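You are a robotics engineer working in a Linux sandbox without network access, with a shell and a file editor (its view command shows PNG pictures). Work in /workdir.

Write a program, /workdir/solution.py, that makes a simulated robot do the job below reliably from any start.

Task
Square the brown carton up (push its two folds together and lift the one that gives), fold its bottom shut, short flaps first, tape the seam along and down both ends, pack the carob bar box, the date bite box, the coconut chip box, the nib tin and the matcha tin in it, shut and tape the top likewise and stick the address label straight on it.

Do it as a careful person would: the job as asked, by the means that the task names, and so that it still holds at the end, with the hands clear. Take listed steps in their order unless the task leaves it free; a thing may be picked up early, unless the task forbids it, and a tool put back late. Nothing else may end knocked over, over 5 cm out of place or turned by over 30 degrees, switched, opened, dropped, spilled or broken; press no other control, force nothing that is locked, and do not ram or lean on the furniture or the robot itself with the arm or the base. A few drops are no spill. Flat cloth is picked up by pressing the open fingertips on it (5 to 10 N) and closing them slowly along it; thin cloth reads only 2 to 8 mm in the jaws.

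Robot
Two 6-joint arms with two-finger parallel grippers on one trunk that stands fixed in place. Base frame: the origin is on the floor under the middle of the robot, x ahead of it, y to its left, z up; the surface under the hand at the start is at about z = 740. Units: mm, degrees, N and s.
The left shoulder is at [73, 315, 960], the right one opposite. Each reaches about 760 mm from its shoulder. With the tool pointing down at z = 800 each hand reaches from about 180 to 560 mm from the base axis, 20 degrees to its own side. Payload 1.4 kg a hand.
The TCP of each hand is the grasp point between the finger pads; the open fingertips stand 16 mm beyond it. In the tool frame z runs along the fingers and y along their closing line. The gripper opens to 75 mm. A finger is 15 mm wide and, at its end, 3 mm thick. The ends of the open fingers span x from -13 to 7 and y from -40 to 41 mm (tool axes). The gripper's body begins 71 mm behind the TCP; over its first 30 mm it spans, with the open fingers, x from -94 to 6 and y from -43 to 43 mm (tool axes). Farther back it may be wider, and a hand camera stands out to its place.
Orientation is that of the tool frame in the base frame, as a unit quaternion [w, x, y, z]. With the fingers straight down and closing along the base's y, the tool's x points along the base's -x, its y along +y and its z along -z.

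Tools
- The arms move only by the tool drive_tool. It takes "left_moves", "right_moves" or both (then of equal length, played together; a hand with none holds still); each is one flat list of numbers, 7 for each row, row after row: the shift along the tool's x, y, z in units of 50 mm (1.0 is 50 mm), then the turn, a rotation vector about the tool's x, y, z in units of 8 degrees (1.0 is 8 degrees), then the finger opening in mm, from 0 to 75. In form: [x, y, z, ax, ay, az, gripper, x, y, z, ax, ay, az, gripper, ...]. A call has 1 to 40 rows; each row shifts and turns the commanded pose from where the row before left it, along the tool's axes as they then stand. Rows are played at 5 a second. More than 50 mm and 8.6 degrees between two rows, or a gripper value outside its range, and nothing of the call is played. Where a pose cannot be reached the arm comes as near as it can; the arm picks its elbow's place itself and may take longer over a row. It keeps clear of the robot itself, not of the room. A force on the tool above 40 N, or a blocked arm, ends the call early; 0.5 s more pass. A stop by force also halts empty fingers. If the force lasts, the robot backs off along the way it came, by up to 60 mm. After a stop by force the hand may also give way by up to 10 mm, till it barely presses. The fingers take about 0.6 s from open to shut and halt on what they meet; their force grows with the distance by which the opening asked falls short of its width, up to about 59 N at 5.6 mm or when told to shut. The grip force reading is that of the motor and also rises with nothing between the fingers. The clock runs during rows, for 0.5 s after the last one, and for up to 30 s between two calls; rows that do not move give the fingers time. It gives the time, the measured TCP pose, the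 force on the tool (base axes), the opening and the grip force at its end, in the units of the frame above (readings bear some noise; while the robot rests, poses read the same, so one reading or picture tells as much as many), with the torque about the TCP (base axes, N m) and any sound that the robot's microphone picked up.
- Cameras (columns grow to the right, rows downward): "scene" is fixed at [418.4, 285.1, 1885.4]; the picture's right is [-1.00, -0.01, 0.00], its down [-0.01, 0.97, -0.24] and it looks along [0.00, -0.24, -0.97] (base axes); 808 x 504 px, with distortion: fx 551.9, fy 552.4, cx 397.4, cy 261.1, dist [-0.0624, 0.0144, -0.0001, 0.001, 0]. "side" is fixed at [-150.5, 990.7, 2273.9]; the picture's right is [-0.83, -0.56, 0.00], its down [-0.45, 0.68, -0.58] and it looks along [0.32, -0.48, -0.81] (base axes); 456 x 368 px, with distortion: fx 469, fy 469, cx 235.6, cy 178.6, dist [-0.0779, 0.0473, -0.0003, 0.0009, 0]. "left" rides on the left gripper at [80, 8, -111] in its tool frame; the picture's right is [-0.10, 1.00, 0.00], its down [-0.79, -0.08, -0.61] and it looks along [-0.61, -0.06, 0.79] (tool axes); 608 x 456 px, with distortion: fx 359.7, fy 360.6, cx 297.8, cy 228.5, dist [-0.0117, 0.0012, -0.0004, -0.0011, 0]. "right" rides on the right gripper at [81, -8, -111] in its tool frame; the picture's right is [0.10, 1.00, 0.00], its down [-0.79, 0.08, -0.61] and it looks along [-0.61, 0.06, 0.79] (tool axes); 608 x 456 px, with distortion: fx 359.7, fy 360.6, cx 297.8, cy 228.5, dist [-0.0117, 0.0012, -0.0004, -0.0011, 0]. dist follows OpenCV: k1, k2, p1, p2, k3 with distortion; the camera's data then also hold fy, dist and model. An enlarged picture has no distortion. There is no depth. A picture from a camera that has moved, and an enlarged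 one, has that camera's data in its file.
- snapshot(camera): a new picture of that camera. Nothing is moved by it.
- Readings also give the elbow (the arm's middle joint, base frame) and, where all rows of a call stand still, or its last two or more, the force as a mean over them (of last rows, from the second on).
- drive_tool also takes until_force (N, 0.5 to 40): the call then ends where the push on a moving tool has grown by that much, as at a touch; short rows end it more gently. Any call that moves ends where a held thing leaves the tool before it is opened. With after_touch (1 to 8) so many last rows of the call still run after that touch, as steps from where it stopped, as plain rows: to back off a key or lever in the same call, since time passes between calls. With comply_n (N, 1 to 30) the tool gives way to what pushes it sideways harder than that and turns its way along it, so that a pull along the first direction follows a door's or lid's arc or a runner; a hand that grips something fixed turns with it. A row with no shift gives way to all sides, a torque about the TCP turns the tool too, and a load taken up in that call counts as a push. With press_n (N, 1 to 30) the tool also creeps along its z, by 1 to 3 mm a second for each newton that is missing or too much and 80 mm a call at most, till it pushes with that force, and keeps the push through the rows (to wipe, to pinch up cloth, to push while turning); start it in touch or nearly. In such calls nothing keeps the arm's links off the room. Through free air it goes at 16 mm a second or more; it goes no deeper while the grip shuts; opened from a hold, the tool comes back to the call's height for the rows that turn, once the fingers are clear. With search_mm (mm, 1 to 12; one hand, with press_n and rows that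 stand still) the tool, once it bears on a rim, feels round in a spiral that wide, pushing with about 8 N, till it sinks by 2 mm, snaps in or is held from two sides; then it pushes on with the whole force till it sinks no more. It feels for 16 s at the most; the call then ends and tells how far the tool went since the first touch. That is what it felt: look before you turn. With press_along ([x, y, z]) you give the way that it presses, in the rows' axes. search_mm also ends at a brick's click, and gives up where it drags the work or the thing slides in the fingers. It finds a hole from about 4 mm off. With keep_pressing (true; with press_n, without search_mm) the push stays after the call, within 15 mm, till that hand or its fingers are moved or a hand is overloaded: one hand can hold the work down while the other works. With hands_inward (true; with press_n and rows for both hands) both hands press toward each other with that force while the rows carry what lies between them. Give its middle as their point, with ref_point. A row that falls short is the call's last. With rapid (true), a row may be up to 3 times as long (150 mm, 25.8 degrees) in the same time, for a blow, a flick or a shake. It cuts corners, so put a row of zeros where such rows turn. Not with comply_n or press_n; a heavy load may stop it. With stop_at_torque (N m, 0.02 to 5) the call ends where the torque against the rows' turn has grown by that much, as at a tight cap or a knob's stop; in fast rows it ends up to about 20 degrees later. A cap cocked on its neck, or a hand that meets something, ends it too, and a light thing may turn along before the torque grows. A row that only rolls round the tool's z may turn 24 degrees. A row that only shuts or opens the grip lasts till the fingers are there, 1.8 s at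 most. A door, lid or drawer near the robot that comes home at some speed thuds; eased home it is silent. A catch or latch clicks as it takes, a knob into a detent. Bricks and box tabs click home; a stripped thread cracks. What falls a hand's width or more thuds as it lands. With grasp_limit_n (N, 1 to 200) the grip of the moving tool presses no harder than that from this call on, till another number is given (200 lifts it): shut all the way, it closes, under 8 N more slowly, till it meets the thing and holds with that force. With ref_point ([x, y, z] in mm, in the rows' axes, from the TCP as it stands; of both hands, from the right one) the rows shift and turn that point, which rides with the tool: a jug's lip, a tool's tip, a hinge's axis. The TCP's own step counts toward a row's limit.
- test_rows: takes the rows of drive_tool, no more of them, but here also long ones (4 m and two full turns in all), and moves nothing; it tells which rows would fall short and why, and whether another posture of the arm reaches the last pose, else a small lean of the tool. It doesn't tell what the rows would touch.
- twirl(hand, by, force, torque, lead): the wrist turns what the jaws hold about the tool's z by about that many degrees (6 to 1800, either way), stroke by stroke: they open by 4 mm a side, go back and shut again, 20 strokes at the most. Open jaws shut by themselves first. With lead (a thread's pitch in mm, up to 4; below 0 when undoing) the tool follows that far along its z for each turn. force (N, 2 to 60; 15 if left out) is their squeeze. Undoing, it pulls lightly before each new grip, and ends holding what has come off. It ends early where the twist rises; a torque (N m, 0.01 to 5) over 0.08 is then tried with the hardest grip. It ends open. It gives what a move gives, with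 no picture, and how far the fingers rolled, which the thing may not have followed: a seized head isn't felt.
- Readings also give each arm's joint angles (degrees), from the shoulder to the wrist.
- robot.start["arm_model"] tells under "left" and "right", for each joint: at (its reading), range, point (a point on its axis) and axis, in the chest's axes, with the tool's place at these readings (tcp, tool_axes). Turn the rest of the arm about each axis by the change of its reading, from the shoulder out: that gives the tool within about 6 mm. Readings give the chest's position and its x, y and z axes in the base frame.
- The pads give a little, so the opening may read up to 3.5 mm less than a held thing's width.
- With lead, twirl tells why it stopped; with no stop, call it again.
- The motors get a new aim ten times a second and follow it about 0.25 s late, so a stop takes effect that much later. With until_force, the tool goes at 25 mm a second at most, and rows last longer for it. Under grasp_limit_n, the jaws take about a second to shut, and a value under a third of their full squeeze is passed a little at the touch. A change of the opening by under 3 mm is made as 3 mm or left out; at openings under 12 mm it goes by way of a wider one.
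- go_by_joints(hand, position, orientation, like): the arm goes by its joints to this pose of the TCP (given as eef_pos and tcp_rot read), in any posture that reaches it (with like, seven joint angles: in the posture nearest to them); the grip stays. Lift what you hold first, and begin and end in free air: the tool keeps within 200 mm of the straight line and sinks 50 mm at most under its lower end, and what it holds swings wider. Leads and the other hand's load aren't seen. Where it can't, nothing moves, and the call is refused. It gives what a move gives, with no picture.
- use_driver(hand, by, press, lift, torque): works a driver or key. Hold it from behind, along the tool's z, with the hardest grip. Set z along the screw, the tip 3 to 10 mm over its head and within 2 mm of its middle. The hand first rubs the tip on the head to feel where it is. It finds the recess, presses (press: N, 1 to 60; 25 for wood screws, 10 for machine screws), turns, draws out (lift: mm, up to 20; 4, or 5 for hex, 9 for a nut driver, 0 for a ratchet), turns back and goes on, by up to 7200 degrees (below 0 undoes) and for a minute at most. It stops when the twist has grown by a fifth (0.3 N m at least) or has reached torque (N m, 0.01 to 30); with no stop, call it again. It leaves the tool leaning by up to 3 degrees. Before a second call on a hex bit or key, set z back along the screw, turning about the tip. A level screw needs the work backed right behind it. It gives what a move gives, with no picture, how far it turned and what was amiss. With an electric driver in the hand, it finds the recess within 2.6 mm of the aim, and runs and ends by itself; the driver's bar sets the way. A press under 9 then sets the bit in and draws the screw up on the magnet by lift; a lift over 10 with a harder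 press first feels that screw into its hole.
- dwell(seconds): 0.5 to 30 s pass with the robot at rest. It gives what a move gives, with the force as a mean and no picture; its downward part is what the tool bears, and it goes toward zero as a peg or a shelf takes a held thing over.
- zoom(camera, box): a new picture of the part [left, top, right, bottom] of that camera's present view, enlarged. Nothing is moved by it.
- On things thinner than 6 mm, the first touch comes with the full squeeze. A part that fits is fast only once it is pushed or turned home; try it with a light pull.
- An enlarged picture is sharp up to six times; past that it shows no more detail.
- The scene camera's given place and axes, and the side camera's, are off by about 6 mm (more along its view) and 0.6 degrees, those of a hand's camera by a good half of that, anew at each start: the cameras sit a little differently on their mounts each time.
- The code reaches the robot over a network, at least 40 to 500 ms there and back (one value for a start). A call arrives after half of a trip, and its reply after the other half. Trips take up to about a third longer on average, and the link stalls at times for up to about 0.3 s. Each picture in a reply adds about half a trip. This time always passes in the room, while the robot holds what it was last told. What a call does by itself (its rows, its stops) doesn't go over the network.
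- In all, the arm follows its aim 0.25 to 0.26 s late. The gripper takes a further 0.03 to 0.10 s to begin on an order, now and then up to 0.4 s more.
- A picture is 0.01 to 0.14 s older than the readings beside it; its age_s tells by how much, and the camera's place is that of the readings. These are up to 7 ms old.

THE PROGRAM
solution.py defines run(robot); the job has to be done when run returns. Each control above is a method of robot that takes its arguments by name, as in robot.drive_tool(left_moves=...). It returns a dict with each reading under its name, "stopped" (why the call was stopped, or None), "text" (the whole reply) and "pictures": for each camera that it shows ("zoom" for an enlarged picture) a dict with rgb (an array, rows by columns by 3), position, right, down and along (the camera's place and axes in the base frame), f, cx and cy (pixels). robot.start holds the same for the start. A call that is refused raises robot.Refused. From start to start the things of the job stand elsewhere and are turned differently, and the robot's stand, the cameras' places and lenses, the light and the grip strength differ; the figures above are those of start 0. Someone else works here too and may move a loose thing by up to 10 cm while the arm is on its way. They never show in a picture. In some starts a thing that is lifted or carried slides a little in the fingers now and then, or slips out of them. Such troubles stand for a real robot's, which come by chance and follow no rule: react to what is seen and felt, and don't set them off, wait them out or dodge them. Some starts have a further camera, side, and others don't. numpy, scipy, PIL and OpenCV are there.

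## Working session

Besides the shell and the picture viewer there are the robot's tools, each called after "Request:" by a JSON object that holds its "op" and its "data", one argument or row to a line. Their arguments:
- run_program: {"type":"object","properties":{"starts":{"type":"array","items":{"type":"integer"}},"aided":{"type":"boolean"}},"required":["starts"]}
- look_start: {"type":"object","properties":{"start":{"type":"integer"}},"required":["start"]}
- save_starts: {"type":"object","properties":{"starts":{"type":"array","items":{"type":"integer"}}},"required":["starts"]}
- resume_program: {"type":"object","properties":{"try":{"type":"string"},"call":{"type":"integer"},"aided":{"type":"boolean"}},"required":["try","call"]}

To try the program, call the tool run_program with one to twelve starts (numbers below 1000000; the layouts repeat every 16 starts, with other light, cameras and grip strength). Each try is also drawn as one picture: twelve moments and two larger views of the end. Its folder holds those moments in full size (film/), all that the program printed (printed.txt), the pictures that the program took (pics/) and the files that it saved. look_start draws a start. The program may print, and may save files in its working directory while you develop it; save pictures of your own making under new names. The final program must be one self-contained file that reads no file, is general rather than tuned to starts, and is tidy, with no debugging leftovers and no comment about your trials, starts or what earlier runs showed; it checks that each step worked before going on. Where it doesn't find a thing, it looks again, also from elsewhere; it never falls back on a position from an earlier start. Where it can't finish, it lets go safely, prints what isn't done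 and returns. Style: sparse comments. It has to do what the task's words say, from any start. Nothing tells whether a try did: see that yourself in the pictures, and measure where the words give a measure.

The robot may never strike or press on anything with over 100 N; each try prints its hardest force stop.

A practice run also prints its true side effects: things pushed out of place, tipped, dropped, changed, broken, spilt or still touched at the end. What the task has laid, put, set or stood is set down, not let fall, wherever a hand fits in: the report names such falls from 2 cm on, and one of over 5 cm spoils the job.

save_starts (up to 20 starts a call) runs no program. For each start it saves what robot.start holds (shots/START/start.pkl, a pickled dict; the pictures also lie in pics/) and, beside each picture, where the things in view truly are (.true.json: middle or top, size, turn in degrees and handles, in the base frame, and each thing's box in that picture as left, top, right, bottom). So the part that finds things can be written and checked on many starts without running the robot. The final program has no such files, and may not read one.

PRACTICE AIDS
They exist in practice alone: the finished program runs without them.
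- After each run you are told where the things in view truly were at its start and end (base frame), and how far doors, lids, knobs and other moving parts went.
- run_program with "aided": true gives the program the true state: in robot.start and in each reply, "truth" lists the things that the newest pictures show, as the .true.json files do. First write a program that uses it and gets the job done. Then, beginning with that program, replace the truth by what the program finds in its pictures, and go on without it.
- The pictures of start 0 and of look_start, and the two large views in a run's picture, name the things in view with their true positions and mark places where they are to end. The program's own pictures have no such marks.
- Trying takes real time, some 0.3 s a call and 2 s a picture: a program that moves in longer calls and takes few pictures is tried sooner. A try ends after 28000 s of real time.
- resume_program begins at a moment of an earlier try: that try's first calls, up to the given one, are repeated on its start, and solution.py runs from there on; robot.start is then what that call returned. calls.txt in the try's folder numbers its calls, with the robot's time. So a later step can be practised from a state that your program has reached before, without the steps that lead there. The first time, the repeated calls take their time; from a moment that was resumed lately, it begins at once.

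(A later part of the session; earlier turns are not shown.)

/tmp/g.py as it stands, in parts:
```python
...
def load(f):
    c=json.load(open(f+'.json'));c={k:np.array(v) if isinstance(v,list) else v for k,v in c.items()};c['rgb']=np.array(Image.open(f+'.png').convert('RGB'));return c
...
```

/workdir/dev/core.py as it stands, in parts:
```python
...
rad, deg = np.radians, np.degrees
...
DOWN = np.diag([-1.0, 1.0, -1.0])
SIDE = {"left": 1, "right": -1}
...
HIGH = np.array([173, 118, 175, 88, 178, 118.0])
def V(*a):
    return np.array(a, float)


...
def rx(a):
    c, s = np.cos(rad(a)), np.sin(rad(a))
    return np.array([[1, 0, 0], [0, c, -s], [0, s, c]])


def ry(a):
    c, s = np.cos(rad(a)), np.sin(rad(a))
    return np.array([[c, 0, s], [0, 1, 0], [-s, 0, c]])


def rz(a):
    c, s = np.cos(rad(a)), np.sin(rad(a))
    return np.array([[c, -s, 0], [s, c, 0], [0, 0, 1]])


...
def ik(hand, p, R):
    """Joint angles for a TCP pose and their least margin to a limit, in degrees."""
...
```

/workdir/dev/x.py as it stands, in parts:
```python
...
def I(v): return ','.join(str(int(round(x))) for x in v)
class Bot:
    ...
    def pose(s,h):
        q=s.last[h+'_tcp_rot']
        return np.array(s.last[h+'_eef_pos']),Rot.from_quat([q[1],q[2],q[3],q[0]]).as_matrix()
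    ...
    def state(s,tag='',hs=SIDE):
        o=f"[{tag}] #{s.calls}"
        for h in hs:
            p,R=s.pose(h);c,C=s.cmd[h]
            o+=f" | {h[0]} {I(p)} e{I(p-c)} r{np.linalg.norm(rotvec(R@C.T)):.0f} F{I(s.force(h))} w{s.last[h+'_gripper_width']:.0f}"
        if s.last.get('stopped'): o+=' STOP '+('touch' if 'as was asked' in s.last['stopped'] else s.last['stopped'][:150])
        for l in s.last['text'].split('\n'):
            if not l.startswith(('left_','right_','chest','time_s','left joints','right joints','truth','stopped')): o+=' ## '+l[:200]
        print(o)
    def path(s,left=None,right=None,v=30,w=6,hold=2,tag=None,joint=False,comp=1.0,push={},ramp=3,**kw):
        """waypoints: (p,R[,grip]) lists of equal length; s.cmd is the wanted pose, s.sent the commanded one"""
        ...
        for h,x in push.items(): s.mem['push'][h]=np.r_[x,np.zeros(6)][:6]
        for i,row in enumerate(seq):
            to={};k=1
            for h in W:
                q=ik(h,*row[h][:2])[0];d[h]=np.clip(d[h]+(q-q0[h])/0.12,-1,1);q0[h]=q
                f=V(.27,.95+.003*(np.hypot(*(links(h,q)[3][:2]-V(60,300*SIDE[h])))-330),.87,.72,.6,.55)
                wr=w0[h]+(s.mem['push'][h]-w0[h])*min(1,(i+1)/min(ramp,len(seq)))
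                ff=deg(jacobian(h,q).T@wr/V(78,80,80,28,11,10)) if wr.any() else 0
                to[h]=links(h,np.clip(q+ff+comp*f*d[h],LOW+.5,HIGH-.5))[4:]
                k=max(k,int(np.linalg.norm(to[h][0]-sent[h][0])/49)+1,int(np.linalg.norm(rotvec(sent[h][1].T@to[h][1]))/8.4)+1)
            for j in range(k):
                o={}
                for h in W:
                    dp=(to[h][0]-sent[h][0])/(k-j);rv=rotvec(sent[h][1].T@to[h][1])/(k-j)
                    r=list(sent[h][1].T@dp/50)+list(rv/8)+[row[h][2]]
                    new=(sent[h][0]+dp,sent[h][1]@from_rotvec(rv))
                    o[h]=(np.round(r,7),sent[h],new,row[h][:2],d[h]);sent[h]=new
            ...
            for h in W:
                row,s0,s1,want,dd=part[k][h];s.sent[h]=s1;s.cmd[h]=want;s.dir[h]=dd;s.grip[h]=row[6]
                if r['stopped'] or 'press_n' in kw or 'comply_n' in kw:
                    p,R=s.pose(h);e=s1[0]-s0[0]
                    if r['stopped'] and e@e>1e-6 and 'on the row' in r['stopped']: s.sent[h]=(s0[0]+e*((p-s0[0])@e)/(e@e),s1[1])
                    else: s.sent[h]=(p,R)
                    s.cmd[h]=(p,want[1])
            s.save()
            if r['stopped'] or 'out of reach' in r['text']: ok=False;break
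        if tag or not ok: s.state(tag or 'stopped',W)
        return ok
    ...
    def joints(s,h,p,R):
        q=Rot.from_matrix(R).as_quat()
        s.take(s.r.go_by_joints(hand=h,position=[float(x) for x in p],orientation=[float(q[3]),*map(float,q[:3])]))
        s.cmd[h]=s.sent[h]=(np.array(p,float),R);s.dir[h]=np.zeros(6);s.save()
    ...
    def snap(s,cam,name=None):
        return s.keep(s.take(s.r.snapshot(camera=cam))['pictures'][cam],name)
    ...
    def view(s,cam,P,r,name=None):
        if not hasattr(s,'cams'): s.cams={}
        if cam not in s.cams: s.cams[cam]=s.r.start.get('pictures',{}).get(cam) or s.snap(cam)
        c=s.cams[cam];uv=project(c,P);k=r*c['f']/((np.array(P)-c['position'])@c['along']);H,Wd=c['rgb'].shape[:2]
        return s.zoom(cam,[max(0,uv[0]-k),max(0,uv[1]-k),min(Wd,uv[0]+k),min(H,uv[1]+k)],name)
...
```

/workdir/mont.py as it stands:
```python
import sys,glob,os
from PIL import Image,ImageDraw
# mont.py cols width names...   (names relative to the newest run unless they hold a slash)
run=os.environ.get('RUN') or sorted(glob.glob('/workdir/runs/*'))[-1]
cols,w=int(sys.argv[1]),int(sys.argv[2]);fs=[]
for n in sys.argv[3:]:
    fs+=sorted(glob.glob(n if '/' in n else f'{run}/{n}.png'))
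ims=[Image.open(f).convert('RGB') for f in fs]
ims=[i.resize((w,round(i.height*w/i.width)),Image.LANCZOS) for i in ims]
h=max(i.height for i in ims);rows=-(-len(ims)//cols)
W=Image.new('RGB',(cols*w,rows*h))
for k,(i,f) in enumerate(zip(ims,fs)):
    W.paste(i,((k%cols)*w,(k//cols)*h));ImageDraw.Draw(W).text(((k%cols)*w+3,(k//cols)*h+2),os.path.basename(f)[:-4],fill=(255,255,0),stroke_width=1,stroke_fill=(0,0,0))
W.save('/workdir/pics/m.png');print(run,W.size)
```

View /workdir/pics/m.png

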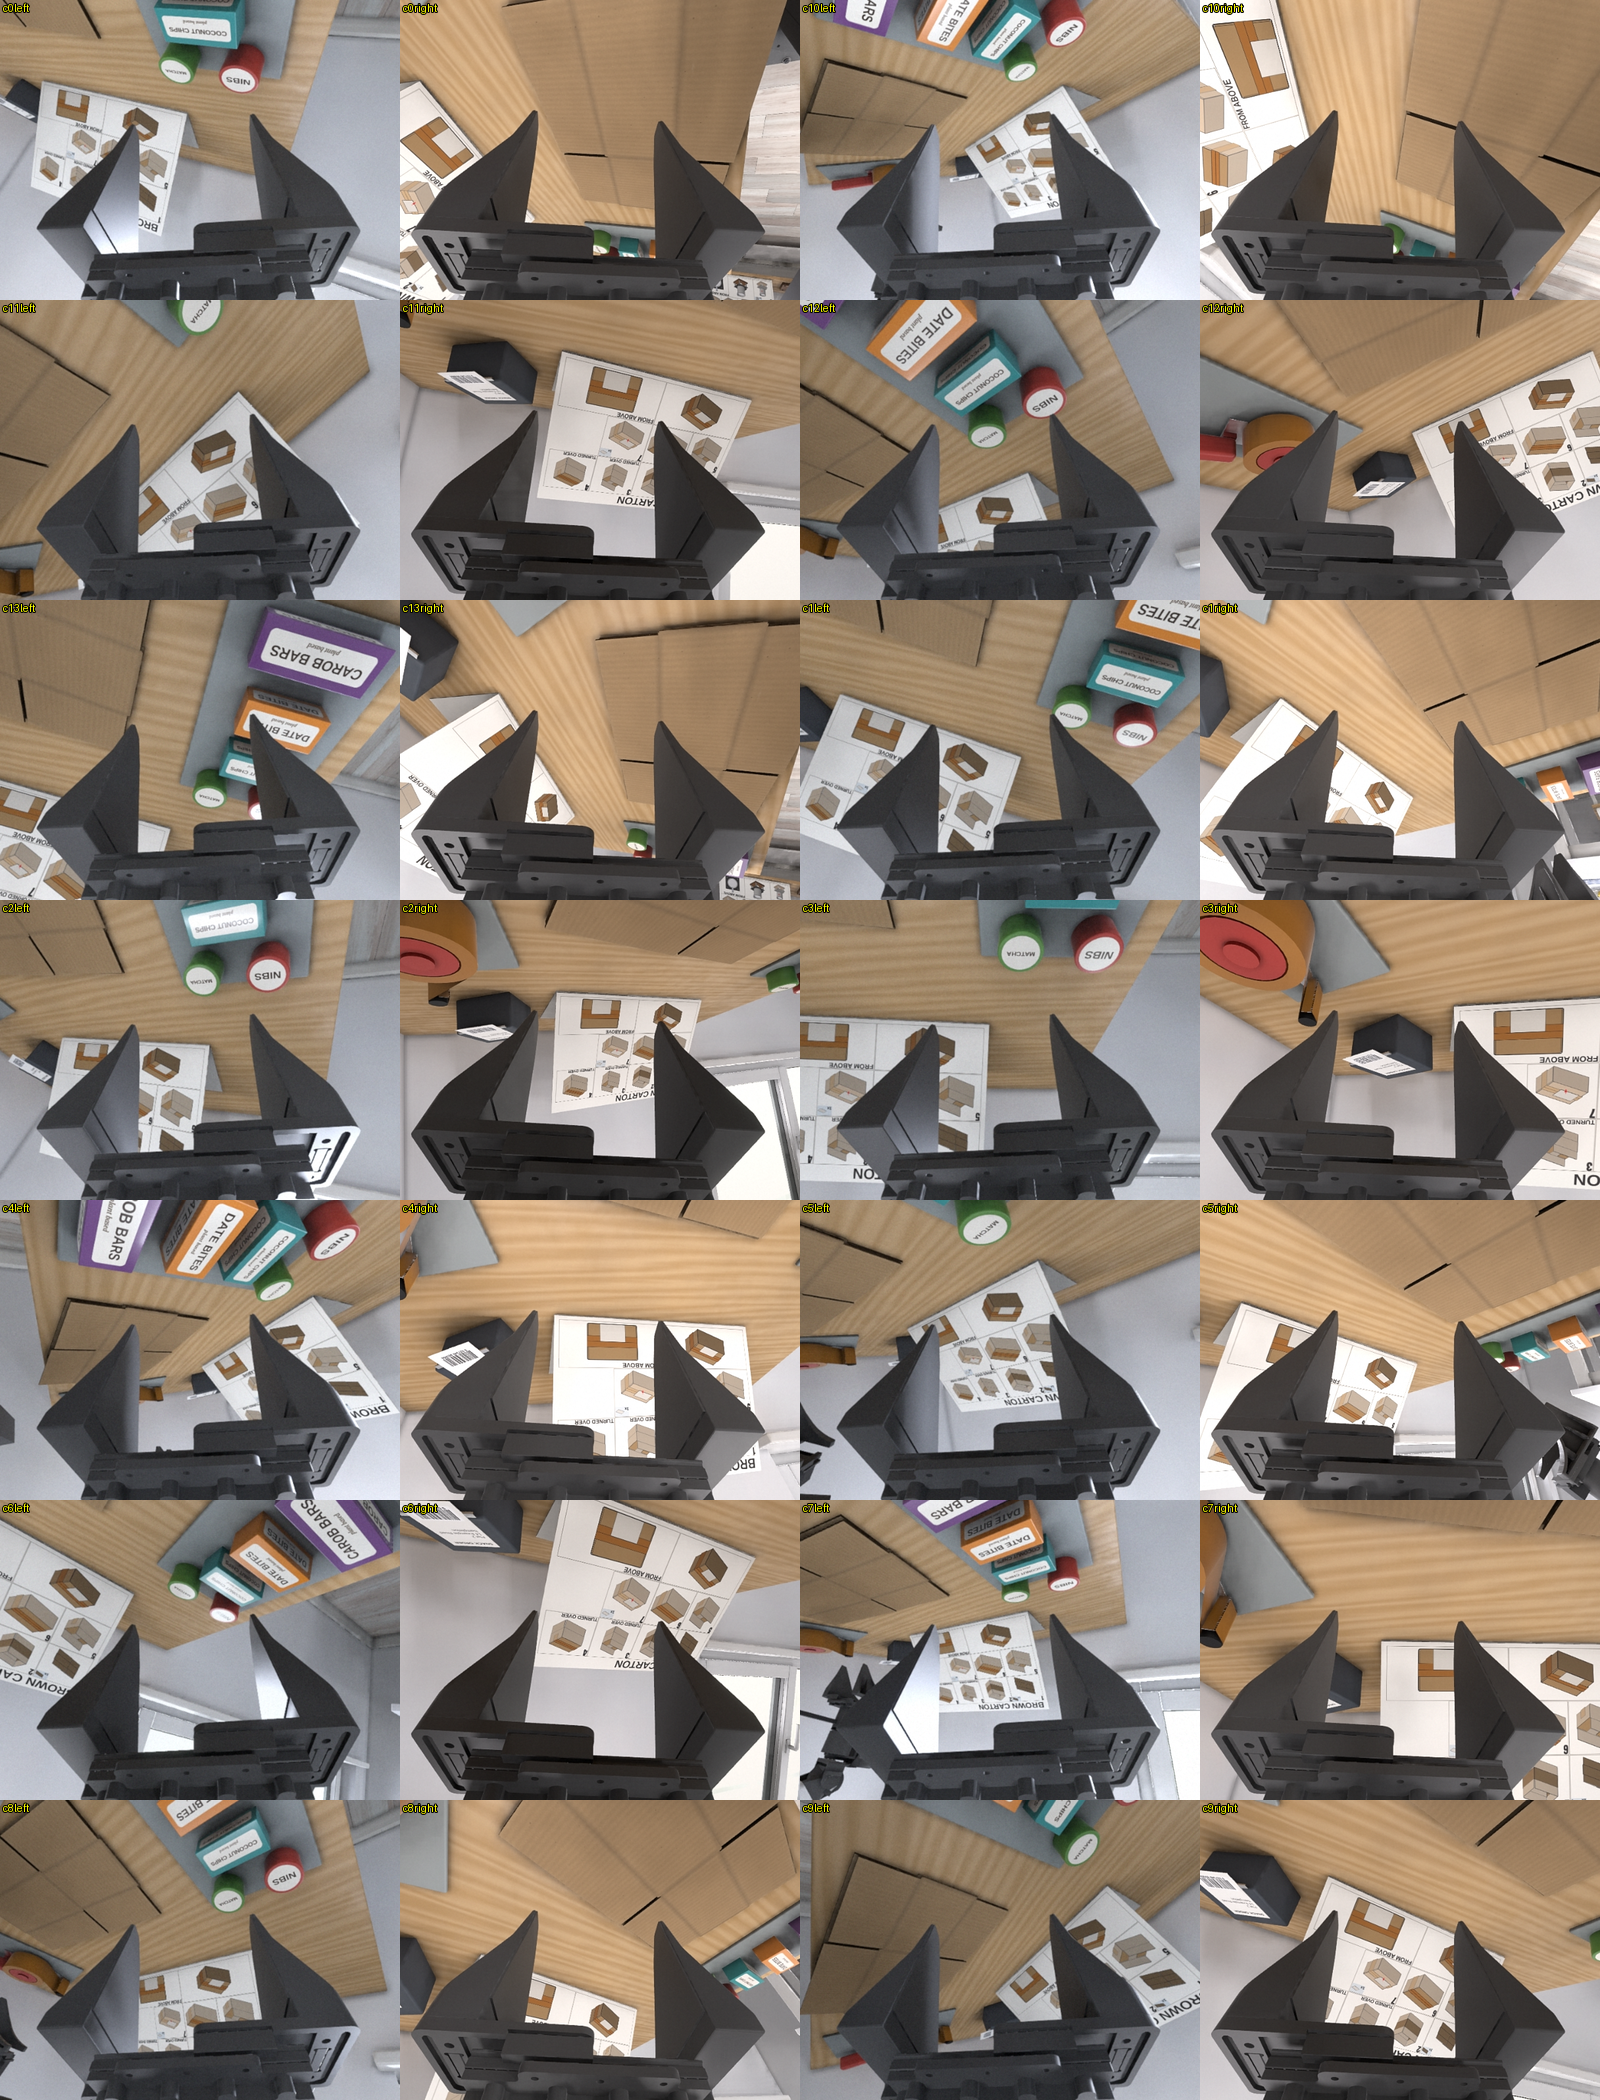

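```bash
cd /workdir; python3 mont.py 3 500 runs/006_start3/g0.png runs/006_start3/g1.png runs/006_start3/g2.png runs/004_start3/g0.png runs/004_start3/z2.png runs/004_start3/z3.png; python3 -c "
import json,glob
j=json.load(open(glob.glob('shots/9/pics/*scene*.true.json')[0]))
print(list(j.keys()))
for t in j[list(j.keys())[-1]]:
    if 'gun' in t['name'] or 'label' in t['name'] or 'board' in t['name']: print(t)
"
```

```text
/workdir/runs/015_start9 (1500, 750)
['time_s', 'things']
{'name': 'address label', 'centre': [749.0, -386.0, 815.0], 'size': [76.0, 114.0, 0.0], 'yaw': -64.0, 'tilt': 0, 'foot_top_z': [814.0, 816.0], 'box': [385, 56, 436, 88]}
```

View /workdir/pics/m.png

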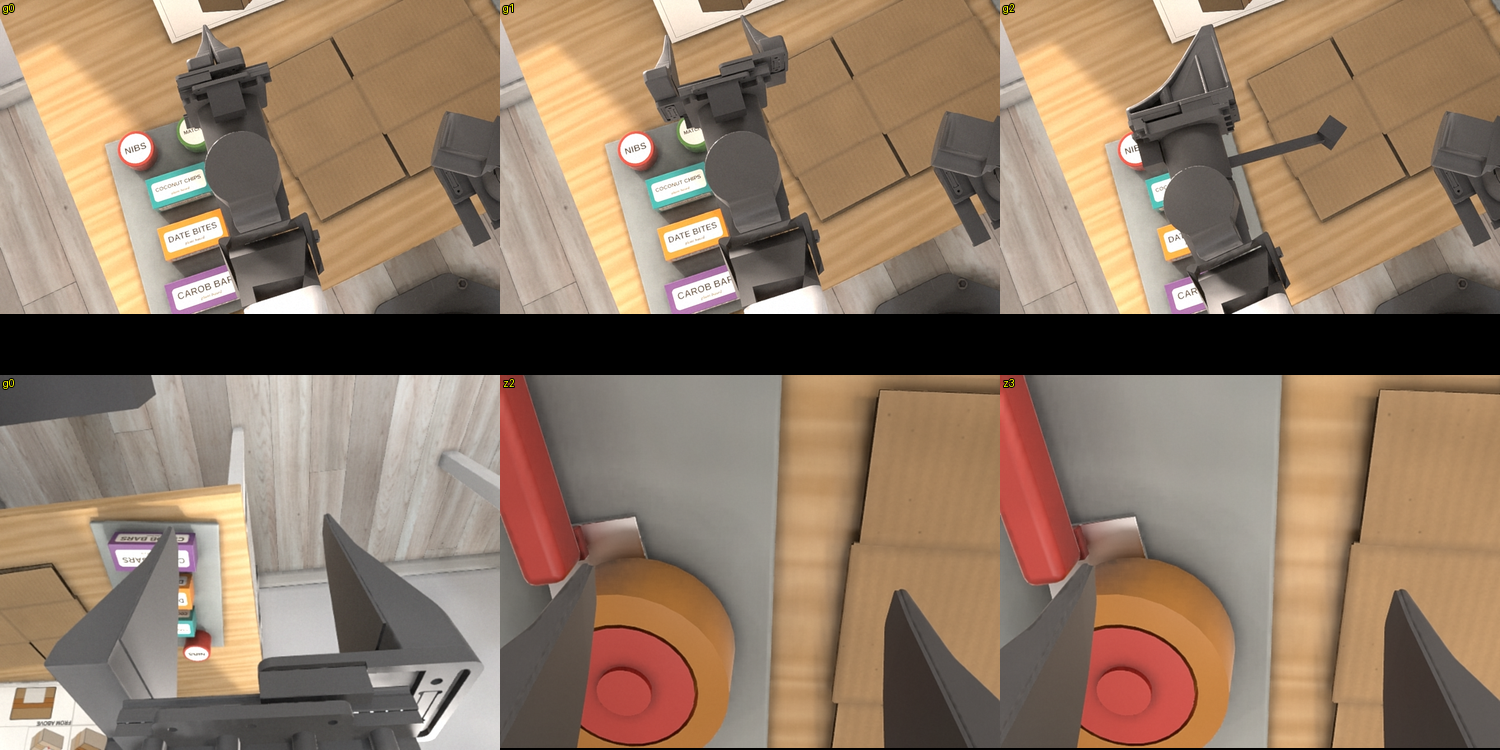

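```bash
cd /workdir; tail -4 runs/015_start9/calls.txt; cat >> dev/x.py <<'E'
def tip(p,R,g=None):
    return (np.array(p,float)-R@V(0,0,16),R)+(() if g is None else (g,))
def parts(b,cam='scene'):
    if cam:b.snap(cam)
    return {k:np.array(t['centre']) for k,t in b.truth.items() if t['seen']>=b.calls-1}
def true_box(b,show=True):
    """centre, axes (x across seam, y seam to left wall, z to top) from truth"""
    b.snap('scene');b.snap('side');P=parts(b,None);T=b.truth
    M={'brown carton':V(-76.5,0,0),'back wall':V(76.5,0,0),'left wall':V(0,111.5,0),'right wall':V(0,-111.5,0)}
    for e,s in(('top',1),('bottom',-1)):
        for n,d in(('front',V(-1,0,0)),('back',V(1,0,0)),('left',V(0,1,0)),('right',V(0,-1,0))):
            k=f'{n} {e} flap'
            if k in P: a=rad(T[k]['now']);M[k]=d*(V(76.5,111.5,0)-36*np.sin(a))+V(0,0,s*(51+36*np.cos(a)))
    ks=[k for k in M if k in P];A=np.array([M[k] for k in ks]);B=np.array([P[k] for k in ks])
    U,S,Vt=np.linalg.svd((B-B.mean(0)).T@(A-A.mean(0)));R=U@Vt;d=np.linalg.det(R)
    c=B.mean(0)-R@A.mean(0)
    if show:print('    box',I(c),'seam',round(deg(np.arctan2(-R[0,1],R[1,1]))),'roll',round(deg(np.arcsin(R[2,1]))),'top',np.round(R[:,2]*100).astype(int),'n',len(ks),' '.join(''.join(w[0] for w in k.split()[:2])+f"{T[k]['now']:.0f}" for k in sorted(ks,key=lambda x:x.split()[1:2]+[x]) if 'now' in T[k] and k not in('back wall',)))
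    return c,R
E
cat > solution.py <<'E'
import sys;sys.path.insert(0,'/workdir/dev')
from x import *
def run(robot):
    b=Bot(robot)
    b.mem['push']={h:np.zeros(6) for h in SIDE}
    b.path(left=[(b.pose('left')[0]+V(0,40,100),None)],right=[(b.pose('right')[0]+V(0,-60,70),None)])
    c,K=true_box(b);C=rz(deg(np.arctan2(-K[0,1],K[1,1])))
    def hands(c,C,p,gap):
        return {h:tip(c+C@V(0,s*(113+gap),0),C@ry(p)@rx(-s*55)@DOWN,0) for h,s in SIDE.items()}
    def seq(*L): return {h:[x[h] for x in L] for h in SIDE}
    sq=lambda C,F:{h:C@V(0,-s*F,0) for h,s in SIDE.items()}
    b.path(**seq(hands(c+V(0,0,120),C,-40,30),hands(c,C,-60,25)),tag='pre');b.view('scene',c,260,'s0')
    b.path(**seq(hands(c,C,-60,-2)),v=5,hold=5,push=sq(C,6),ramp=9,tag='pinch');true_box(b)
    c2=V(390,-20,740+126);C2=rz(0)
    b.path(**seq(hands(c+V(0,0,40),C,-60,-2),hands(c2+V(0,0,25),C2,-30,-2)),v=12,w=4,push=sq(C2,6),tag='up');true_box(b);b.view('scene',c,260,'s1')
    b.path(**seq(hands(c2+V(0,0,30),C2,30,-2)),v=12,w=4,tag='rot');true_box(b);b.view('scene',c,260,'s2')
    b.path(**seq(hands(c2+V(0,0,-5),C2,30,-2)),v=6,tag='down');true_box(b)
    b.path(**seq(hands(c2+V(0,0,-5),C2,30,5)),v=3,hold=3,push=sq(C2,0))
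    b.path(**seq(hands(c2,C2,10,35)),v=10,tag='off');true_box(b);b.view('scene',c,260,'s3')
E
```

```text
28 55.6 s drive_tool
29 55.6 s zoom
30 59.6 s drive_tool
31 59.7 s snapshot
```

Request:
{"op": "resume_program", "data": {
  "try": "015_start9",
  "call": 30,
  "aided": true
}}

```text
start 9: the program crashed; ended at 73 s after 12 calls; force stops 1, the hardest at 40 N; side effects: parcel right is still touched; parcel left is still touched; parcel left bottom is still touched; picture: runs/016_start9/film.png
truly, at the start (base frame, mm): brown carton middle [396.0, -24.0, 742.0], turned -99.0 degrees; carob bar box middle [319.0, 270.0, 764.0], turned -92.0 degrees; brown carton inside top [352.0, -18.0, 818.0], turned -99.0 degrees; date bite box middle [399.0, 267.0, 766.0], turned -92.0 degrees; coconut chip box middle [474.0, 265.0, 766.0], turned -92.0 degrees; nib tin middle [547.0, 308.0, 767.0], turned -92.0 degrees; matcha tin middle [544.0, 218.0, 767.0], turned -92.0 degrees; address label middle [749.0, -386.0, 815.0], turned -64.0 degrees; brown carton front bottom flap middle [308.0, -11.0, 742.0], turned to 0.0 degrees (shut 90.0, open 0.0); brown carton left bottom flap middle [317.0, 23.0, 748.0], turned to 0.0 degrees (shut 90.0, open 0.0); brown carton back bottom flap middle [285.0, -159.0, 751.0], turned to 0.0 degrees (shut 90.0, open 0.0); brown carton left wall middle [401.0, 10.0, 748.0], turned to 2.0 degrees (shut 90.0, open 0.0); brown carton back wall middle [373.0, -172.0, 751.0], turned to 178.0 degrees (shut 90.0, open 0.0); brown carton front top flap middle [484.0, -38.0, 742.0], turned to 0.0 degrees (shut 90.0, open 0.0); brown carton left top flap middle [485.0, -3.0, 748.0], turned to 0.0 degrees (shut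 90.0, open 0.0); brown carton back top flap middle [461.0, -186.0, 751.0], turned to 0.0 degrees (shut 90.0, open 0.0)
truly, at the end (base frame, mm): brown carton middle [423.0, -16.0, 796.0], turned -92.0 degrees; carob bar box middle [319.0, 269.0, 764.0], turned -92.0 degrees; brown carton inside top [379.0, 23.0, 862.0], turned -92.0 degrees; date bite box middle [399.0, 267.0, 766.0], turned -92.0 degrees; coconut chip box middle [474.0, 265.0, 766.0], turned -92.0 degrees; nib tin middle [547.0, 307.0, 767.0], turned -92.0 degrees; matcha tin middle [545.0, 218.0, 767.0], turned -92.0 degrees; address label middle [749.0, -386.0, 815.0], turned -64.0 degrees; brown carton right wall middle [419.0, -118.0, 926.0], turned to 57.0 degrees (shut 90.0, open 0.0); brown carton right bottom flap middle [334.0, -116.0, 925.0], turned to 0.0 degrees (shut 90.0, open 0.0); brown carton left bottom flap middle [340.0, 79.0, 818.0], turned to 1.3 degrees (shut 90.0, open 0.0); brown carton left wall middle [425.0, 78.0, 819.0], turned to 57.0 degrees (shut 90.0, open 0.0); brown carton back wall middle [421.0, -24.0, 949.0], turned to 123.0 degrees (shut 90.0, open 0.0); brown carton right top flap middle [504.0, -120.0, 927.0], turned to 0.0 degrees (shut 90.0, open 0.0); brown carton back bottom flap middle [333.0, -21.0, 948.0], turned to -0.3 degrees (shut 90.0, open 0.0); brown carton front bottom flap middle [334.0, -13.0, 796.0], turned to 1.3 degrees (shut 90.0, open 0.0)
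truly, parts that move: brown carton front bottom flap turns from 90 (shut) to 0 (open) degrees: 0 at the start, 0 to 1.3 on the way, 1.3 at the end; brown carton left bottom flap turns from 90 (shut) to 0 (open) degrees: 0 at the start, 0 to 1.3 on the way, 1.3 at the end; brown carton back bottom flap turns from 90 (shut) to 0 (open) degrees: 0 at the start, -0.3 to 0 on the way, -0.3 at the end; brown carton left wall turns from 90 (shut) to 0 (open) degrees: 2 at the start, 2 to 135 on the way, 57 at the end; brown carton back wall turns from 90 (shut) to 0 (open) degrees: 178 at the start, 45 to 178 on the way, 123 at the end; brown carton front top flap turns from 90 (shut) to 0 (open) degrees: 0 at the start, 0 to 0 on the way, 0 at the end; brown carton left top flap turns from 90 (shut) to 0 (open) degrees: 0 at the start, 0 to 2.8 on the way, 1.3 at the end; brown carton back top flap turns from 90 (shut) to 0 (open) degrees: 0 at the start, -0.6 to 0 on the way, -0.6 at the end
resumed at 30 err 0.5
    box 385,-37,819 seam -16 roll 1 top [ 96 -28   0] n 9 lb1 rb0 bt-1 lt1 rt0 lw87 rw87
  !! reach right -6.0 [ 334.8 -180.3  823.3] [  1.9  32.3 173.2 -94.   51.4  11.5]
[pre] #34 | l 405,107,828 e-15,-3,4 r7 F-2,4,16 w0 | r 314,-175,826 e-21,5,3 r9 F2,-2,4 w0 ## right hand out of reach, approached as far as the arm can: row 18 (row 18: joint 3 at its end (1 is at the shoulder); short by 35.0 mm and 3.0 degrees) ## stops so far: 1, the hardest at 40 N
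  !! reach right -6.3 [ 338.6 -167.3  823.3] [  5.9  32.6 172.2 -94.3  55.2  13.3]
[pinch] #37 | l 416,83,837 e4,-1,14 r2 F3,12,12 w0 | r 335,-152,833 e-7,3,9 r6 F-4,-8,3 w0 ## stops so far: 1, the hardest at 40 N
    box 389,-38,819 seam -17 roll 1 top [ 96 -29   0] n 10 bb-0 lb1 rb0 bt-1 lt1 rt0 lw88 rw88
  !! reach right -0.9 [ 342.4 -154.4  833.3] [  9.7  27.  171.5 -88.9  58.8  14.8]
[up] #40 | l 375,89,906 e-10,-15,7 r5 F0,1,-4 w0 | r 384,-133,936 e-2,11,37 r4 F-5,1,-1 w0 ## stops so far: 1, the hardest at 40 N
Traceback (most recent call last):
  File "solution.py", line 15, in run
    b.path(**seq(hands(c+V(0,0,40),C,-60,-2),hands(c2+V(0,0,25),C2,-30,-2)),v=12,w=4,push=sq(C2,6),tag='up');true_box(b);b.view('scene',c,260,'s1')
                                                                                                             ~~~~~~~~^^^
  File "/workdir/dev/x.py", line 161, in true_box
    b.snap('scene');b.snap('side');P=parts(b,None);T=b.truth
                                     ~~~~~^^^^^^^^
  File "/workdir/dev/x.py", line 158, in parts
    return {k:np.array(t['centre']) for k,t in b.truth.items() if t['seen']>=b.calls-1}
                       ~^^^^^^^^^^
KeyError: 'centre'
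```

```bash
cd /workdir; python3 mont.py 4 400 's?'
```

```text
/workdir/runs/016_start9 (1600, 251)
```

View /workdir/pics/m.png

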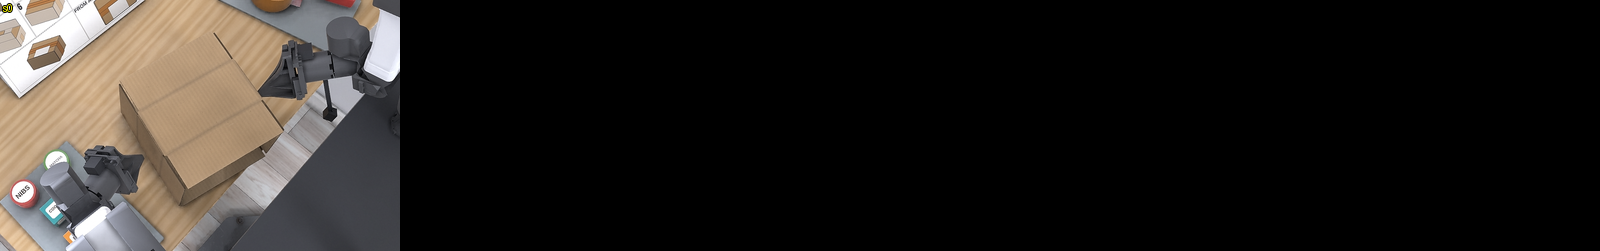

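```bash
cd /workdir; sed -i "s/if t\['seen'\]>=b.calls-1}/if t['seen']>=b.calls-1 and 'centre' in t}/" dev/x.py; cat > /tmp/a.py <<'E'
import sys;sys.path.insert(0,'/workdir/dev')
from x import *
for lam in (35,50):
 for roll in (1,-1):
  print('lean',lam,'camera','out' if roll==1 else 'in')
  for x in (340,380,420,460):
   o=f'  x{x}'
   for y in (0,-60):
    for z in (820,890):
     ok=[]
     for p in range(-100,70,5):
      m=min(ik(h,*tip(V(x,y+s*113,z),ry(p)@rx(-s*lam)@DOWN@rz(s*90*roll)))[1] for h,s in SIDE.items())
      if m>3: ok.append(p)
     o+=f' | y{y} z{z} {ok[0] if ok else None}..{ok[-1] if ok else None}'
   print(o)
print((DOWN@rz(90))[:,0])
E
python3 /tmp/a.py
```

```text
lean 35 camera out
  x340 | y0 z820 -50..45 | y0 z890 -60..35 | y-60 z820 -40..40 | y-60 z890 -50..30
  x380 | y0 z820 -60..35 | y0 z890 -70..30 | y-60 z820 -55..35 | y-60 z890 -60..25
  x420 | y0 z820 -60..30 | y0 z890 -70..20 | y-60 z820 -60..25 | y-60 z890 -70..20
  x460 | y0 z820 -65..25 | y0 z890 -75..15 | y-60 z820 -65..20 | y-60 z890 -75..15
lean 35 camera in
  x340 | y0 z820 -55..50 | y0 z890 -55..40 | y-60 z820 -55..45 | y-60 z890 -55..35
  x380 | y0 z820 -55..40 | y0 z890 -70..35 | y-60 z820 -60..40 | y-60 z890 -70..30
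  x420 | y0 z820 -60..35 | y0 z890 -75..25 | y-60 z820 -65..30 | y-60 z890 -75..25
  x460 | y0 z820 -65..30 | y0 z890 -75..20 | y-60 z820 -70..25 | y-60 z890 -75..15
lean 50 camera out
  x340 | y0 z820 -45..50 | y0 z890 -55..40 | y-60 z820 -45..40 | y-60 z890 -50..30
  x380 | y0 z820 -55..40 | y0 z890 -70..35 | y-60 z820 -55..35 | y-60 z890 -65..25
  x420 | y0 z820 -60..35 | y0 z890 -70..30 | y-60 z820 -60..30 | y-60 z890 -70..20
  x460 | y0 z820 -65..30 | y0 z890 -75..20 | y-60 z820 -65..25 | y-60 z890 -75..15
lean 50 camera in
  x340 | y0 z820 -55..55 | y0 z890 -65..50 | y-60 z820 -50..50 | y-60 z890 -65..40
  x380 | y0 z820 -60..50 | y0 z890 -70..40 | y-60 z820 -55..45 | y-60 z890 -70..35
  x420 | y0 z820 -65..40 | y0 z890 -75..35 | y-60 z820 -65..35 | y-60 z890 -75..25
  x460 | y0 z820 -70..35 | y0 z890 -80..30 | y-60 z820 -70..30 | y-60 z890 -80..20
[-0.  1.  0.]
```

```bash
cd /workdir; cat > solution.py <<'E'
import sys;sys.path.insert(0,'/workdir/dev')
from x import *
def hands(c,C,p,gap,lam=50):
    return {h:tip(c+C@V(0,s*(114+gap),0),C@ry(p)@rx(-s*lam)@DOWN@rz(-90*s),75) for h,s in SIDE.items()}
def seq(*L): return {h:[x[h] for x in L] for h in SIDE}
sq=lambda C,F:{h:C@V(0,-s*F,0) for h,s in SIDE.items()}
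def run(robot):
    b=Bot(robot)
    b.mem['push']={h:np.zeros(6) for h in SIDE}
    b.path(left=[(b.pose('left')[0]+V(0,40,150),None)],right=[(b.pose('right')[0]+V(0,-60,70),None)])
    c,K=true_box(b);C=rz(deg(np.arctan2(-K[0,1],K[1,1])));c=c+V(0,0,20)
    b.path(**seq(hands(c+V(0,0,100),C,-30,30)),joint=True)
    b.path(**seq(hands(c,C,-50,22)),tag='pre');b.view('scene',c,260,'s0')
    b.path(**seq(hands(c,C,-50,-2)),v=5,hold=5,push=sq(C,8),ramp=9,tag='pinch');true_box(b)
    c2=V(390,-30,740+126);C2=rz(0)
    b.path(**seq(hands(c+V(0,0,30),C,-50,-2),hands(c2+V(0,0,35),C2,-20,-2)),v=12,w=4,push=sq(C2,8),tag='up');true_box(b);b.view('scene',c,260,'s1')
    b.path(**seq(hands(c2+V(0,0,25),C2,36,-2)),v=12,w=4,tag='rot');true_box(b);b.view('scene',c,260,'s2')
    b.path(**seq(hands(c2+V(0,0,-5),C2,36,-2)),v=6,tag='down');true_box(b)
    b.path(**seq(hands(c2+V(0,0,-5),C2,36,5)),v=3,hold=3,push=sq(C2,0))
    b.path(**seq(hands(c2,C2,30,35)),v=10,tag='off');true_box(b);b.view('scene',c,260,'s3')
E
```

```text
(no output)
```

Request:
{"op": "resume_program", "data": {
  "try": "015_start9",
  "call": 30,
  "aided": true
}}

```text
start 9: the program ran to its end; ended at 85 s after 26 calls; force stops 0; side effects: none; picture: runs/017_start9/film.png
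truly, at the start (base frame, mm): brown carton middle [396.0, -24.0, 742.0], turned -99.0 degrees; carob bar box middle [319.0, 270.0, 764.0], turned -92.0 degrees; brown carton inside top [352.0, -18.0, 818.0], turned -99.0 degrees; date bite box middle [399.0, 267.0, 766.0], turned -92.0 degrees; coconut chip box middle [474.0, 265.0, 766.0], turned -92.0 degrees; nib tin middle [547.0, 308.0, 767.0], turned -92.0 degrees; matcha tin middle [544.0, 218.0, 767.0], turned -92.0 degrees; address label middle [749.0, -386.0, 815.0], turned -64.0 degrees; brown carton front bottom flap middle [308.0, -11.0, 742.0], turned to 0.0 degrees (shut 90.0, open 0.0); brown carton left bottom flap middle [317.0, 23.0, 748.0], turned to 0.0 degrees (shut 90.0, open 0.0); brown carton back bottom flap middle [285.0, -159.0, 751.0], turned to 0.0 degrees (shut 90.0, open 0.0); brown carton left wall middle [401.0, 10.0, 748.0], turned to 2.0 degrees (shut 90.0, open 0.0); brown carton back wall middle [373.0, -172.0, 751.0], turned to 178.0 degrees (shut 90.0, open 0.0); brown carton front top flap middle [484.0, -38.0, 742.0], turned to 0.0 degrees (shut 90.0, open 0.0); brown carton left top flap middle [485.0, -3.0, 748.0], turned to 0.0 degrees (shut 90.0, open 0.0); brown carton back top flap middle [461.0, -186.0, 751.0], turned to 0.0 degrees (shut 90.0, open 0.0)
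truly, at the end (base frame, mm): brown carton middle [403.0, -34.0, 742.0], turned -93.0 degrees; carob bar box middle [319.0, 270.0, 764.0], turned -92.0 degrees; date bite box middle [399.0, 267.0, 766.0], turned -92.0 degrees; coconut chip box middle [474.0, 265.0, 766.0], turned -92.0 degrees; nib tin middle [547.0, 308.0, 767.0], turned -92.0 degrees; matcha tin middle [544.0, 218.0, 767.0], turned -92.0 degrees; address label middle [749.0, -386.0, 815.0], turned -64.0 degrees; brown carton right wall middle [396.0, -149.0, 819.0], turned to 87.3 degrees (shut 90.0, open 0.0); brown carton left wall middle [409.0, 74.0, 819.0], turned to 87.3 degrees (shut 90.0, open 0.0); brown carton left bottom flap middle [324.0, 79.0, 819.0], turned to 1.3 degrees (shut 90.0, open 0.0); brown carton right bottom flap middle [311.0, -144.0, 818.0], turned to 0.0 degrees (shut 90.0, open 0.0); brown carton right top flap middle [481.0, -154.0, 818.0], turned to 0.0 degrees (shut 90.0, open 0.0); brown carton left top flap middle [494.0, 69.0, 819.0], turned to 1.3 degrees (shut 90.0, open 0.0); brown carton back wall middle [402.0, -41.0, 895.0], turned to 92.7 degrees (shut 90.0, open 0.0); snack board middle [429.0, 266.0, 744.0], turned -92.0 degrees; brown carton back bottom flap middle [313.0, -35.0, 895.0], turned to -0.3 degrees (shut 90.0, open 0.0)
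truly, parts that move: brown carton front bottom flap turns from 90 (shut) to 0 (open) degrees: 0 at the start, 0 to 0 on the way, 0 at the end; brown carton left bottom flap turns from 90 (shut) to 0 (open) degrees: 0 at the start, 0 to 1.3 on the way, 1.3 at the end; brown carton back bottom flap turns from 90 (shut) to 0 (open) degrees: 0 at the start, -0.3 to 0 on the way, -0.3 at the end; brown carton left wall turns from 90 (shut) to 0 (open) degrees: 2 at the start, 2 to 90.6 on the way, 87.3 at the end; brown carton back wall turns from 90 (shut) to 0 (open) degrees: 178 at the start, 89.4 to 178 on the way, 92.7 at the end; brown carton front top flap turns from 90 (shut) to 0 (open) degrees: 0 at the start, 0 to 0 on the way, 0 at the end; brown carton left top flap turns from 90 (shut) to 0 (open) degrees: 0 at the start, 0 to 1.3 on the way, 1.3 at the end; brown carton back top flap turns from 90 (shut) to 0 (open) degrees: 0 at the start, -0.6 to 0 on the way, -0.6 at the end
resumed at 30 err 0.5
    box 384,-37,819 seam -16 roll 1 top [ 96 -28   0] n 9 bb-0 lb1 rb0 lt1 rt0 lw87 rw87
[pre] #35 | l 412,101,842 e-6,-6,-4 r2 F1,1,2 w75 | r 325,-172,844 e-11,5,-1 r3 F1,-2,2 w75 ## stops so far: 1, the hardest at 40 N
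[pinch] #38 | l 404,85,843 e-7,1,-2 r3 F4,3,0 w75 | r 335,-164,847 e-7,-9,2 r2 F-1,-3,1 w75 ## right hand out of reach, approached as far as the arm can: row 3 (row 3: joint 4 at its end (1 is at the shoulder); short by 7.0 mm and 1.0 degrees) ## stops so far: 1, the hardest at 40 N
    box 387,-43,819 seam -13 roll 1 top [ 97 -22   0] n 10 bb-0 lb1 rb0 bt-1 lt1 rt0 lw87 rw87
[up] #41 | l 387,93,914 e0,-1,4 r3 F1,2,-3 w75 | r 376,-162,910 e-10,-8,0 r3 F-4,2,1 w75 ## stops so far: 1, the hardest at 40 N
    box 401,-37,819 seam -4 roll 1 top [100  -7   0] n 10 bb-0 lb1 rb0 bt-1 lt1 rt0 lw88 rw88
[rot] #45 | l 402,94,900 e5,0,0 r1 F-6,0,1 w75 | r 401,-160,917 e5,-6,18 r8 F-5,0,7 w74 ## stops so far: 1, the hardest at 40 N
    box 402,-33,819 seam -3 roll 0 top [100  -6   0] n 9 bb-0 lb1 rb0 lt1 rt0 lw91 rw91
[down] #49 | l 400,94,881 e4,0,12 r3 F-3,1,5 w75 | r 389,-163,867 e-7,-9,-2 r5 F0,-2,2 w75 ## stops so far: 1, the hardest at 40 N
    box 402,-34,819 seam -3 roll 0 top [100  -6   0] n 9 bb-0 lb1 rb0 lt1 rt0 lw90 rw90
[off] #53 | l 400,142,870 e5,11,-5 r1 F6,0,-2 w75 | r 384,-212,866 e-11,-21,-9 r5 F6,-1,-2 w75 ## stops so far: 1, the hardest at 40 N
    box 403,-37,819 seam -3 roll 1 top [100  -6   0] n 8 lb1 rb0 lt1 rt0 lw87 rw87
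```

```bash
cd /workdir; python3 mont.py 4 400 's?'
```

```text
/workdir/runs/017_start9 (1600, 251)
```

View /workdir/pics/m.png

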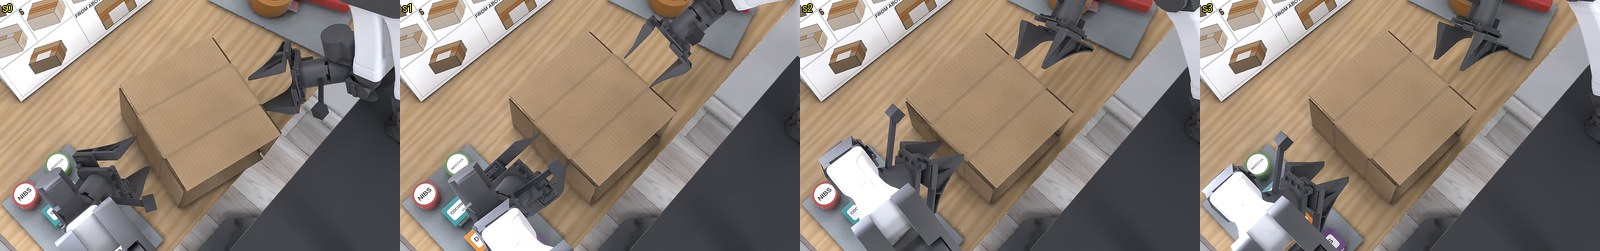

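```bash
cd /workdir; python3 - <<'E'
s=open('dev/x.py').read()
s=s.replace("LOW+.5,HIGH-.5","LOW+3,HIGH-3")
s=s.replace("""            if r['stopped'] or 'out of reach' in r['text']: ok=False;break""","""            if 'out of reach' in r['text']:
                s.state('REACH',W)
                for h in W: s.joints(h,*s.pose(h))
                return False
            if r['stopped']: ok=False;break""")
s=s.replace("'truth','stopped'))","'truth','stopped','stops so far'))")
open('dev/x.py','w').write(s)
E
```

```text
(no output)
```

Request:
{"op": "resume_program", "data": {
  "try": "015_start9",
  "call": 30,
  "aided": true
}}

```text
start 9: the program ran to its end; ended at 87 s after 28 calls; force stops 0; side effects: parcel back top is still touched; parcel right top is still touched; picture: runs/018_start9/film.png
truly, at the start (base frame, mm): brown carton middle [396.0, -24.0, 742.0], turned -99.0 degrees; carob bar box middle [319.0, 270.0, 764.0], turned -92.0 degrees; brown carton inside top [352.0, -18.0, 818.0], turned -99.0 degrees; date bite box middle [399.0, 267.0, 766.0], turned -92.0 degrees; coconut chip box middle [474.0, 265.0, 766.0], turned -92.0 degrees; nib tin middle [547.0, 308.0, 767.0], turned -92.0 degrees; matcha tin middle [544.0, 218.0, 767.0], turned -92.0 degrees; address label middle [749.0, -386.0, 815.0], turned -64.0 degrees; brown carton front bottom flap middle [308.0, -11.0, 742.0], turned to 0.0 degrees (shut 90.0, open 0.0); brown carton left bottom flap middle [317.0, 23.0, 748.0], turned to 0.0 degrees (shut 90.0, open 0.0); brown carton back bottom flap middle [285.0, -159.0, 751.0], turned to 0.0 degrees (shut 90.0, open 0.0); brown carton left wall middle [401.0, 10.0, 748.0], turned to 2.0 degrees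 (shut 90.0, open 0.0); brown carton back wall middle [373.0, -172.0, 751.0], turned to 178.0 degrees (shut 90.0, open 0.0); brown carton front top flap middle [484.0, -38.0, 742.0], turned to 0.0 degrees (shut 90.0, open 0.0); brown carton left top flap middle [485.0, -3.0, 748.0], turned to 0.0 degrees (shut 90.0, open 0.0); brown carton back top flap middle [461.0, -186.0, 751.0], turned to 0.0 degrees (shut 90.0, open 0.0)
truly, at the end (base frame, mm): brown carton middle [342.0, -60.0, 745.0], turned -90.0 degrees; carob bar box middle [319.0, 270.0, 764.0], turned -92.0 degrees; date bite box middle [399.0, 267.0, 766.0], turned -92.0 degrees; coconut chip box middle [474.0, 265.0, 766.0], turned -92.0 degrees; nib tin middle [547.0, 308.0, 767.0], turned -92.0 degrees; matcha tin middle [544.0, 218.0, 767.0], turned -92.0 degrees; address label middle [749.0, -386.0, 815.0], turned -64.0 degrees; brown carton back top flap middle [440.0, -108.0, 879.0], turned to 8.1 degrees (shut 90.0, open 0.0); brown carton back wall middle [352.0, -108.0, 891.0], turned to 108.8 degrees (shut 90.0, open 0.0); brown carton right top flap middle [432.0, -197.0, 811.0], turned to -0.8 degrees (shut 90.0, open 0.0); brown carton right wall middle [347.0, -196.0, 817.0], turned to 71.2 degrees (shut 90.0, open 0.0); brown carton left wall middle [347.0, 27.0, 819.0], turned to 71.2 degrees (shut 90.0, open 0.0); brown carton left top flap middle [432.0, 27.0, 813.0], turned to 1.2 degrees (shut 90.0, open 0.0); brown carton left bottom flap middle [262.0, 27.0, 824.0], turned to 1.3 degrees (shut 90.0, open 0.0); brown carton back bottom flap middle [263.0, -108.0, 897.0], turned to -0.2 degrees (shut 90.0, open 0.0); brown carton right bottom flap middle [262.0, -196.0, 823.0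], turned to -0.0 degrees (shut 90.0, open 0.0)
truly, parts that move: brown carton front bottom flap turns from 90 (shut) to 0 (open) degrees: 0 at the start, 0 to 0 on the way, 0 at the end; brown carton left bottom flap turns from 90 (shut) to 0 (open) degrees: 0 at the start, 0 to 1.3 on the way, 1.3 at the end; brown carton back bottom flap turns from 90 (shut) to 0 (open) degrees: 0 at the start, -0.3 to 0 on the way, -0.2 at the end; brown carton left wall turns from 90 (shut) to 0 (open) degrees: 2 at the start, 2 to 120.1 on the way, 71.2 at the end; brown carton back wall turns from 90 (shut) to 0 (open) degrees: 178 at the start, 59.9 to 178 on the way, 108.8 at the end; brown carton front top flap turns from 90 (shut) to 0 (open) degrees: 0 at the start, 0 to 0 on the way, 0 at the end; brown carton left top flap turns from 90 (shut) to 0 (open) degrees: 0 at the start, 0 to 1.3 on the way, 1.2 at the end; brown carton back top flap turns from 90 (shut) to 0 (open) degrees: 0 at the start, -0.6 to 8.1 on the way, 8.1 at the end
resumed at 30 err 0.5
    box 384,-37,819 seam -16 roll 1 top [ 96 -28   0] n 9 bb-0 lb1 rb0 lt1 rt0 lw87 rw87
[pre] #35 | l 412,101,842 e-6,-6,-4 r2 F1,1,2 w75 | r 327,-172,845 e-9,5,0 r3 F1,-2,2 w75
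[REACH] #38 | l 404,85,843 e-7,1,-2 r3 F4,3,0 w75 | r 335,-164,847 e-7,-9,2 r2 F-1,-3,2 w75 ## right hand out of reach, approached as far as the arm can: row 3 (row 3: joint 4 at its end (1 is at the shoulder); short by 7.0 mm and 1.0 degrees)
    box 387,-43,819 seam -13 roll 1 top [ 97 -23   0] n 10 bb-0 lb1 rb0 bt-1 lt1 rt0 lw87 rw87
[up] #43 | l 377,85,914 e-9,-10,3 r3 F1,2,-4 w75 | r 380,-141,916 e-7,14,6 r3 F-4,1,1 w75
    box 349,-36,848 seam -4 roll 10 top [100  -7   0] n 10 bb-0 lb1 rb0 bt-1 lt1 rt0 lw120 rw120
[rot] #47 | l 393,79,906 e-3,-16,7 r3 F-7,-1,1 w75 | r 407,-136,926 e11,18,26 r7 F-4,0,7 w74
    box 348,-55,820 seam -2 roll -1 top [100  -3  -3] n 10 bb-0 lb1 rb-0 bt6 lt1 rt0 lw93 rw93
[down] #51 | l 391,80,885 e-5,-14,15 r4 F-2,2,5 w75 | r 416,-132,922 e20,22,52 r12 F0,-1,15 w74
    box 353,-51,822 seam -2 roll -1 top [100  -3  -9] n 10 bb-0 lb1 rb-0 bt5 lt1 rt0 lw95 rw95
[off] #55 | l 393,131,873 e-3,-1,-2 r1 F6,0,-2 w75 | r 410,-189,911 e15,2,36 r8 F4,-4,10 w74
    box 347,-88,817 seam 0 roll 4 top [100   0  -7] n 10 bb-0 lb1 rb-0 bt8 lt1 rt-1 lw71 rw71
```

```bash
cd /workdir; python3 mont.py 4 400 's?'
```

```text
/workdir/runs/018_start9 (1600, 251)
```

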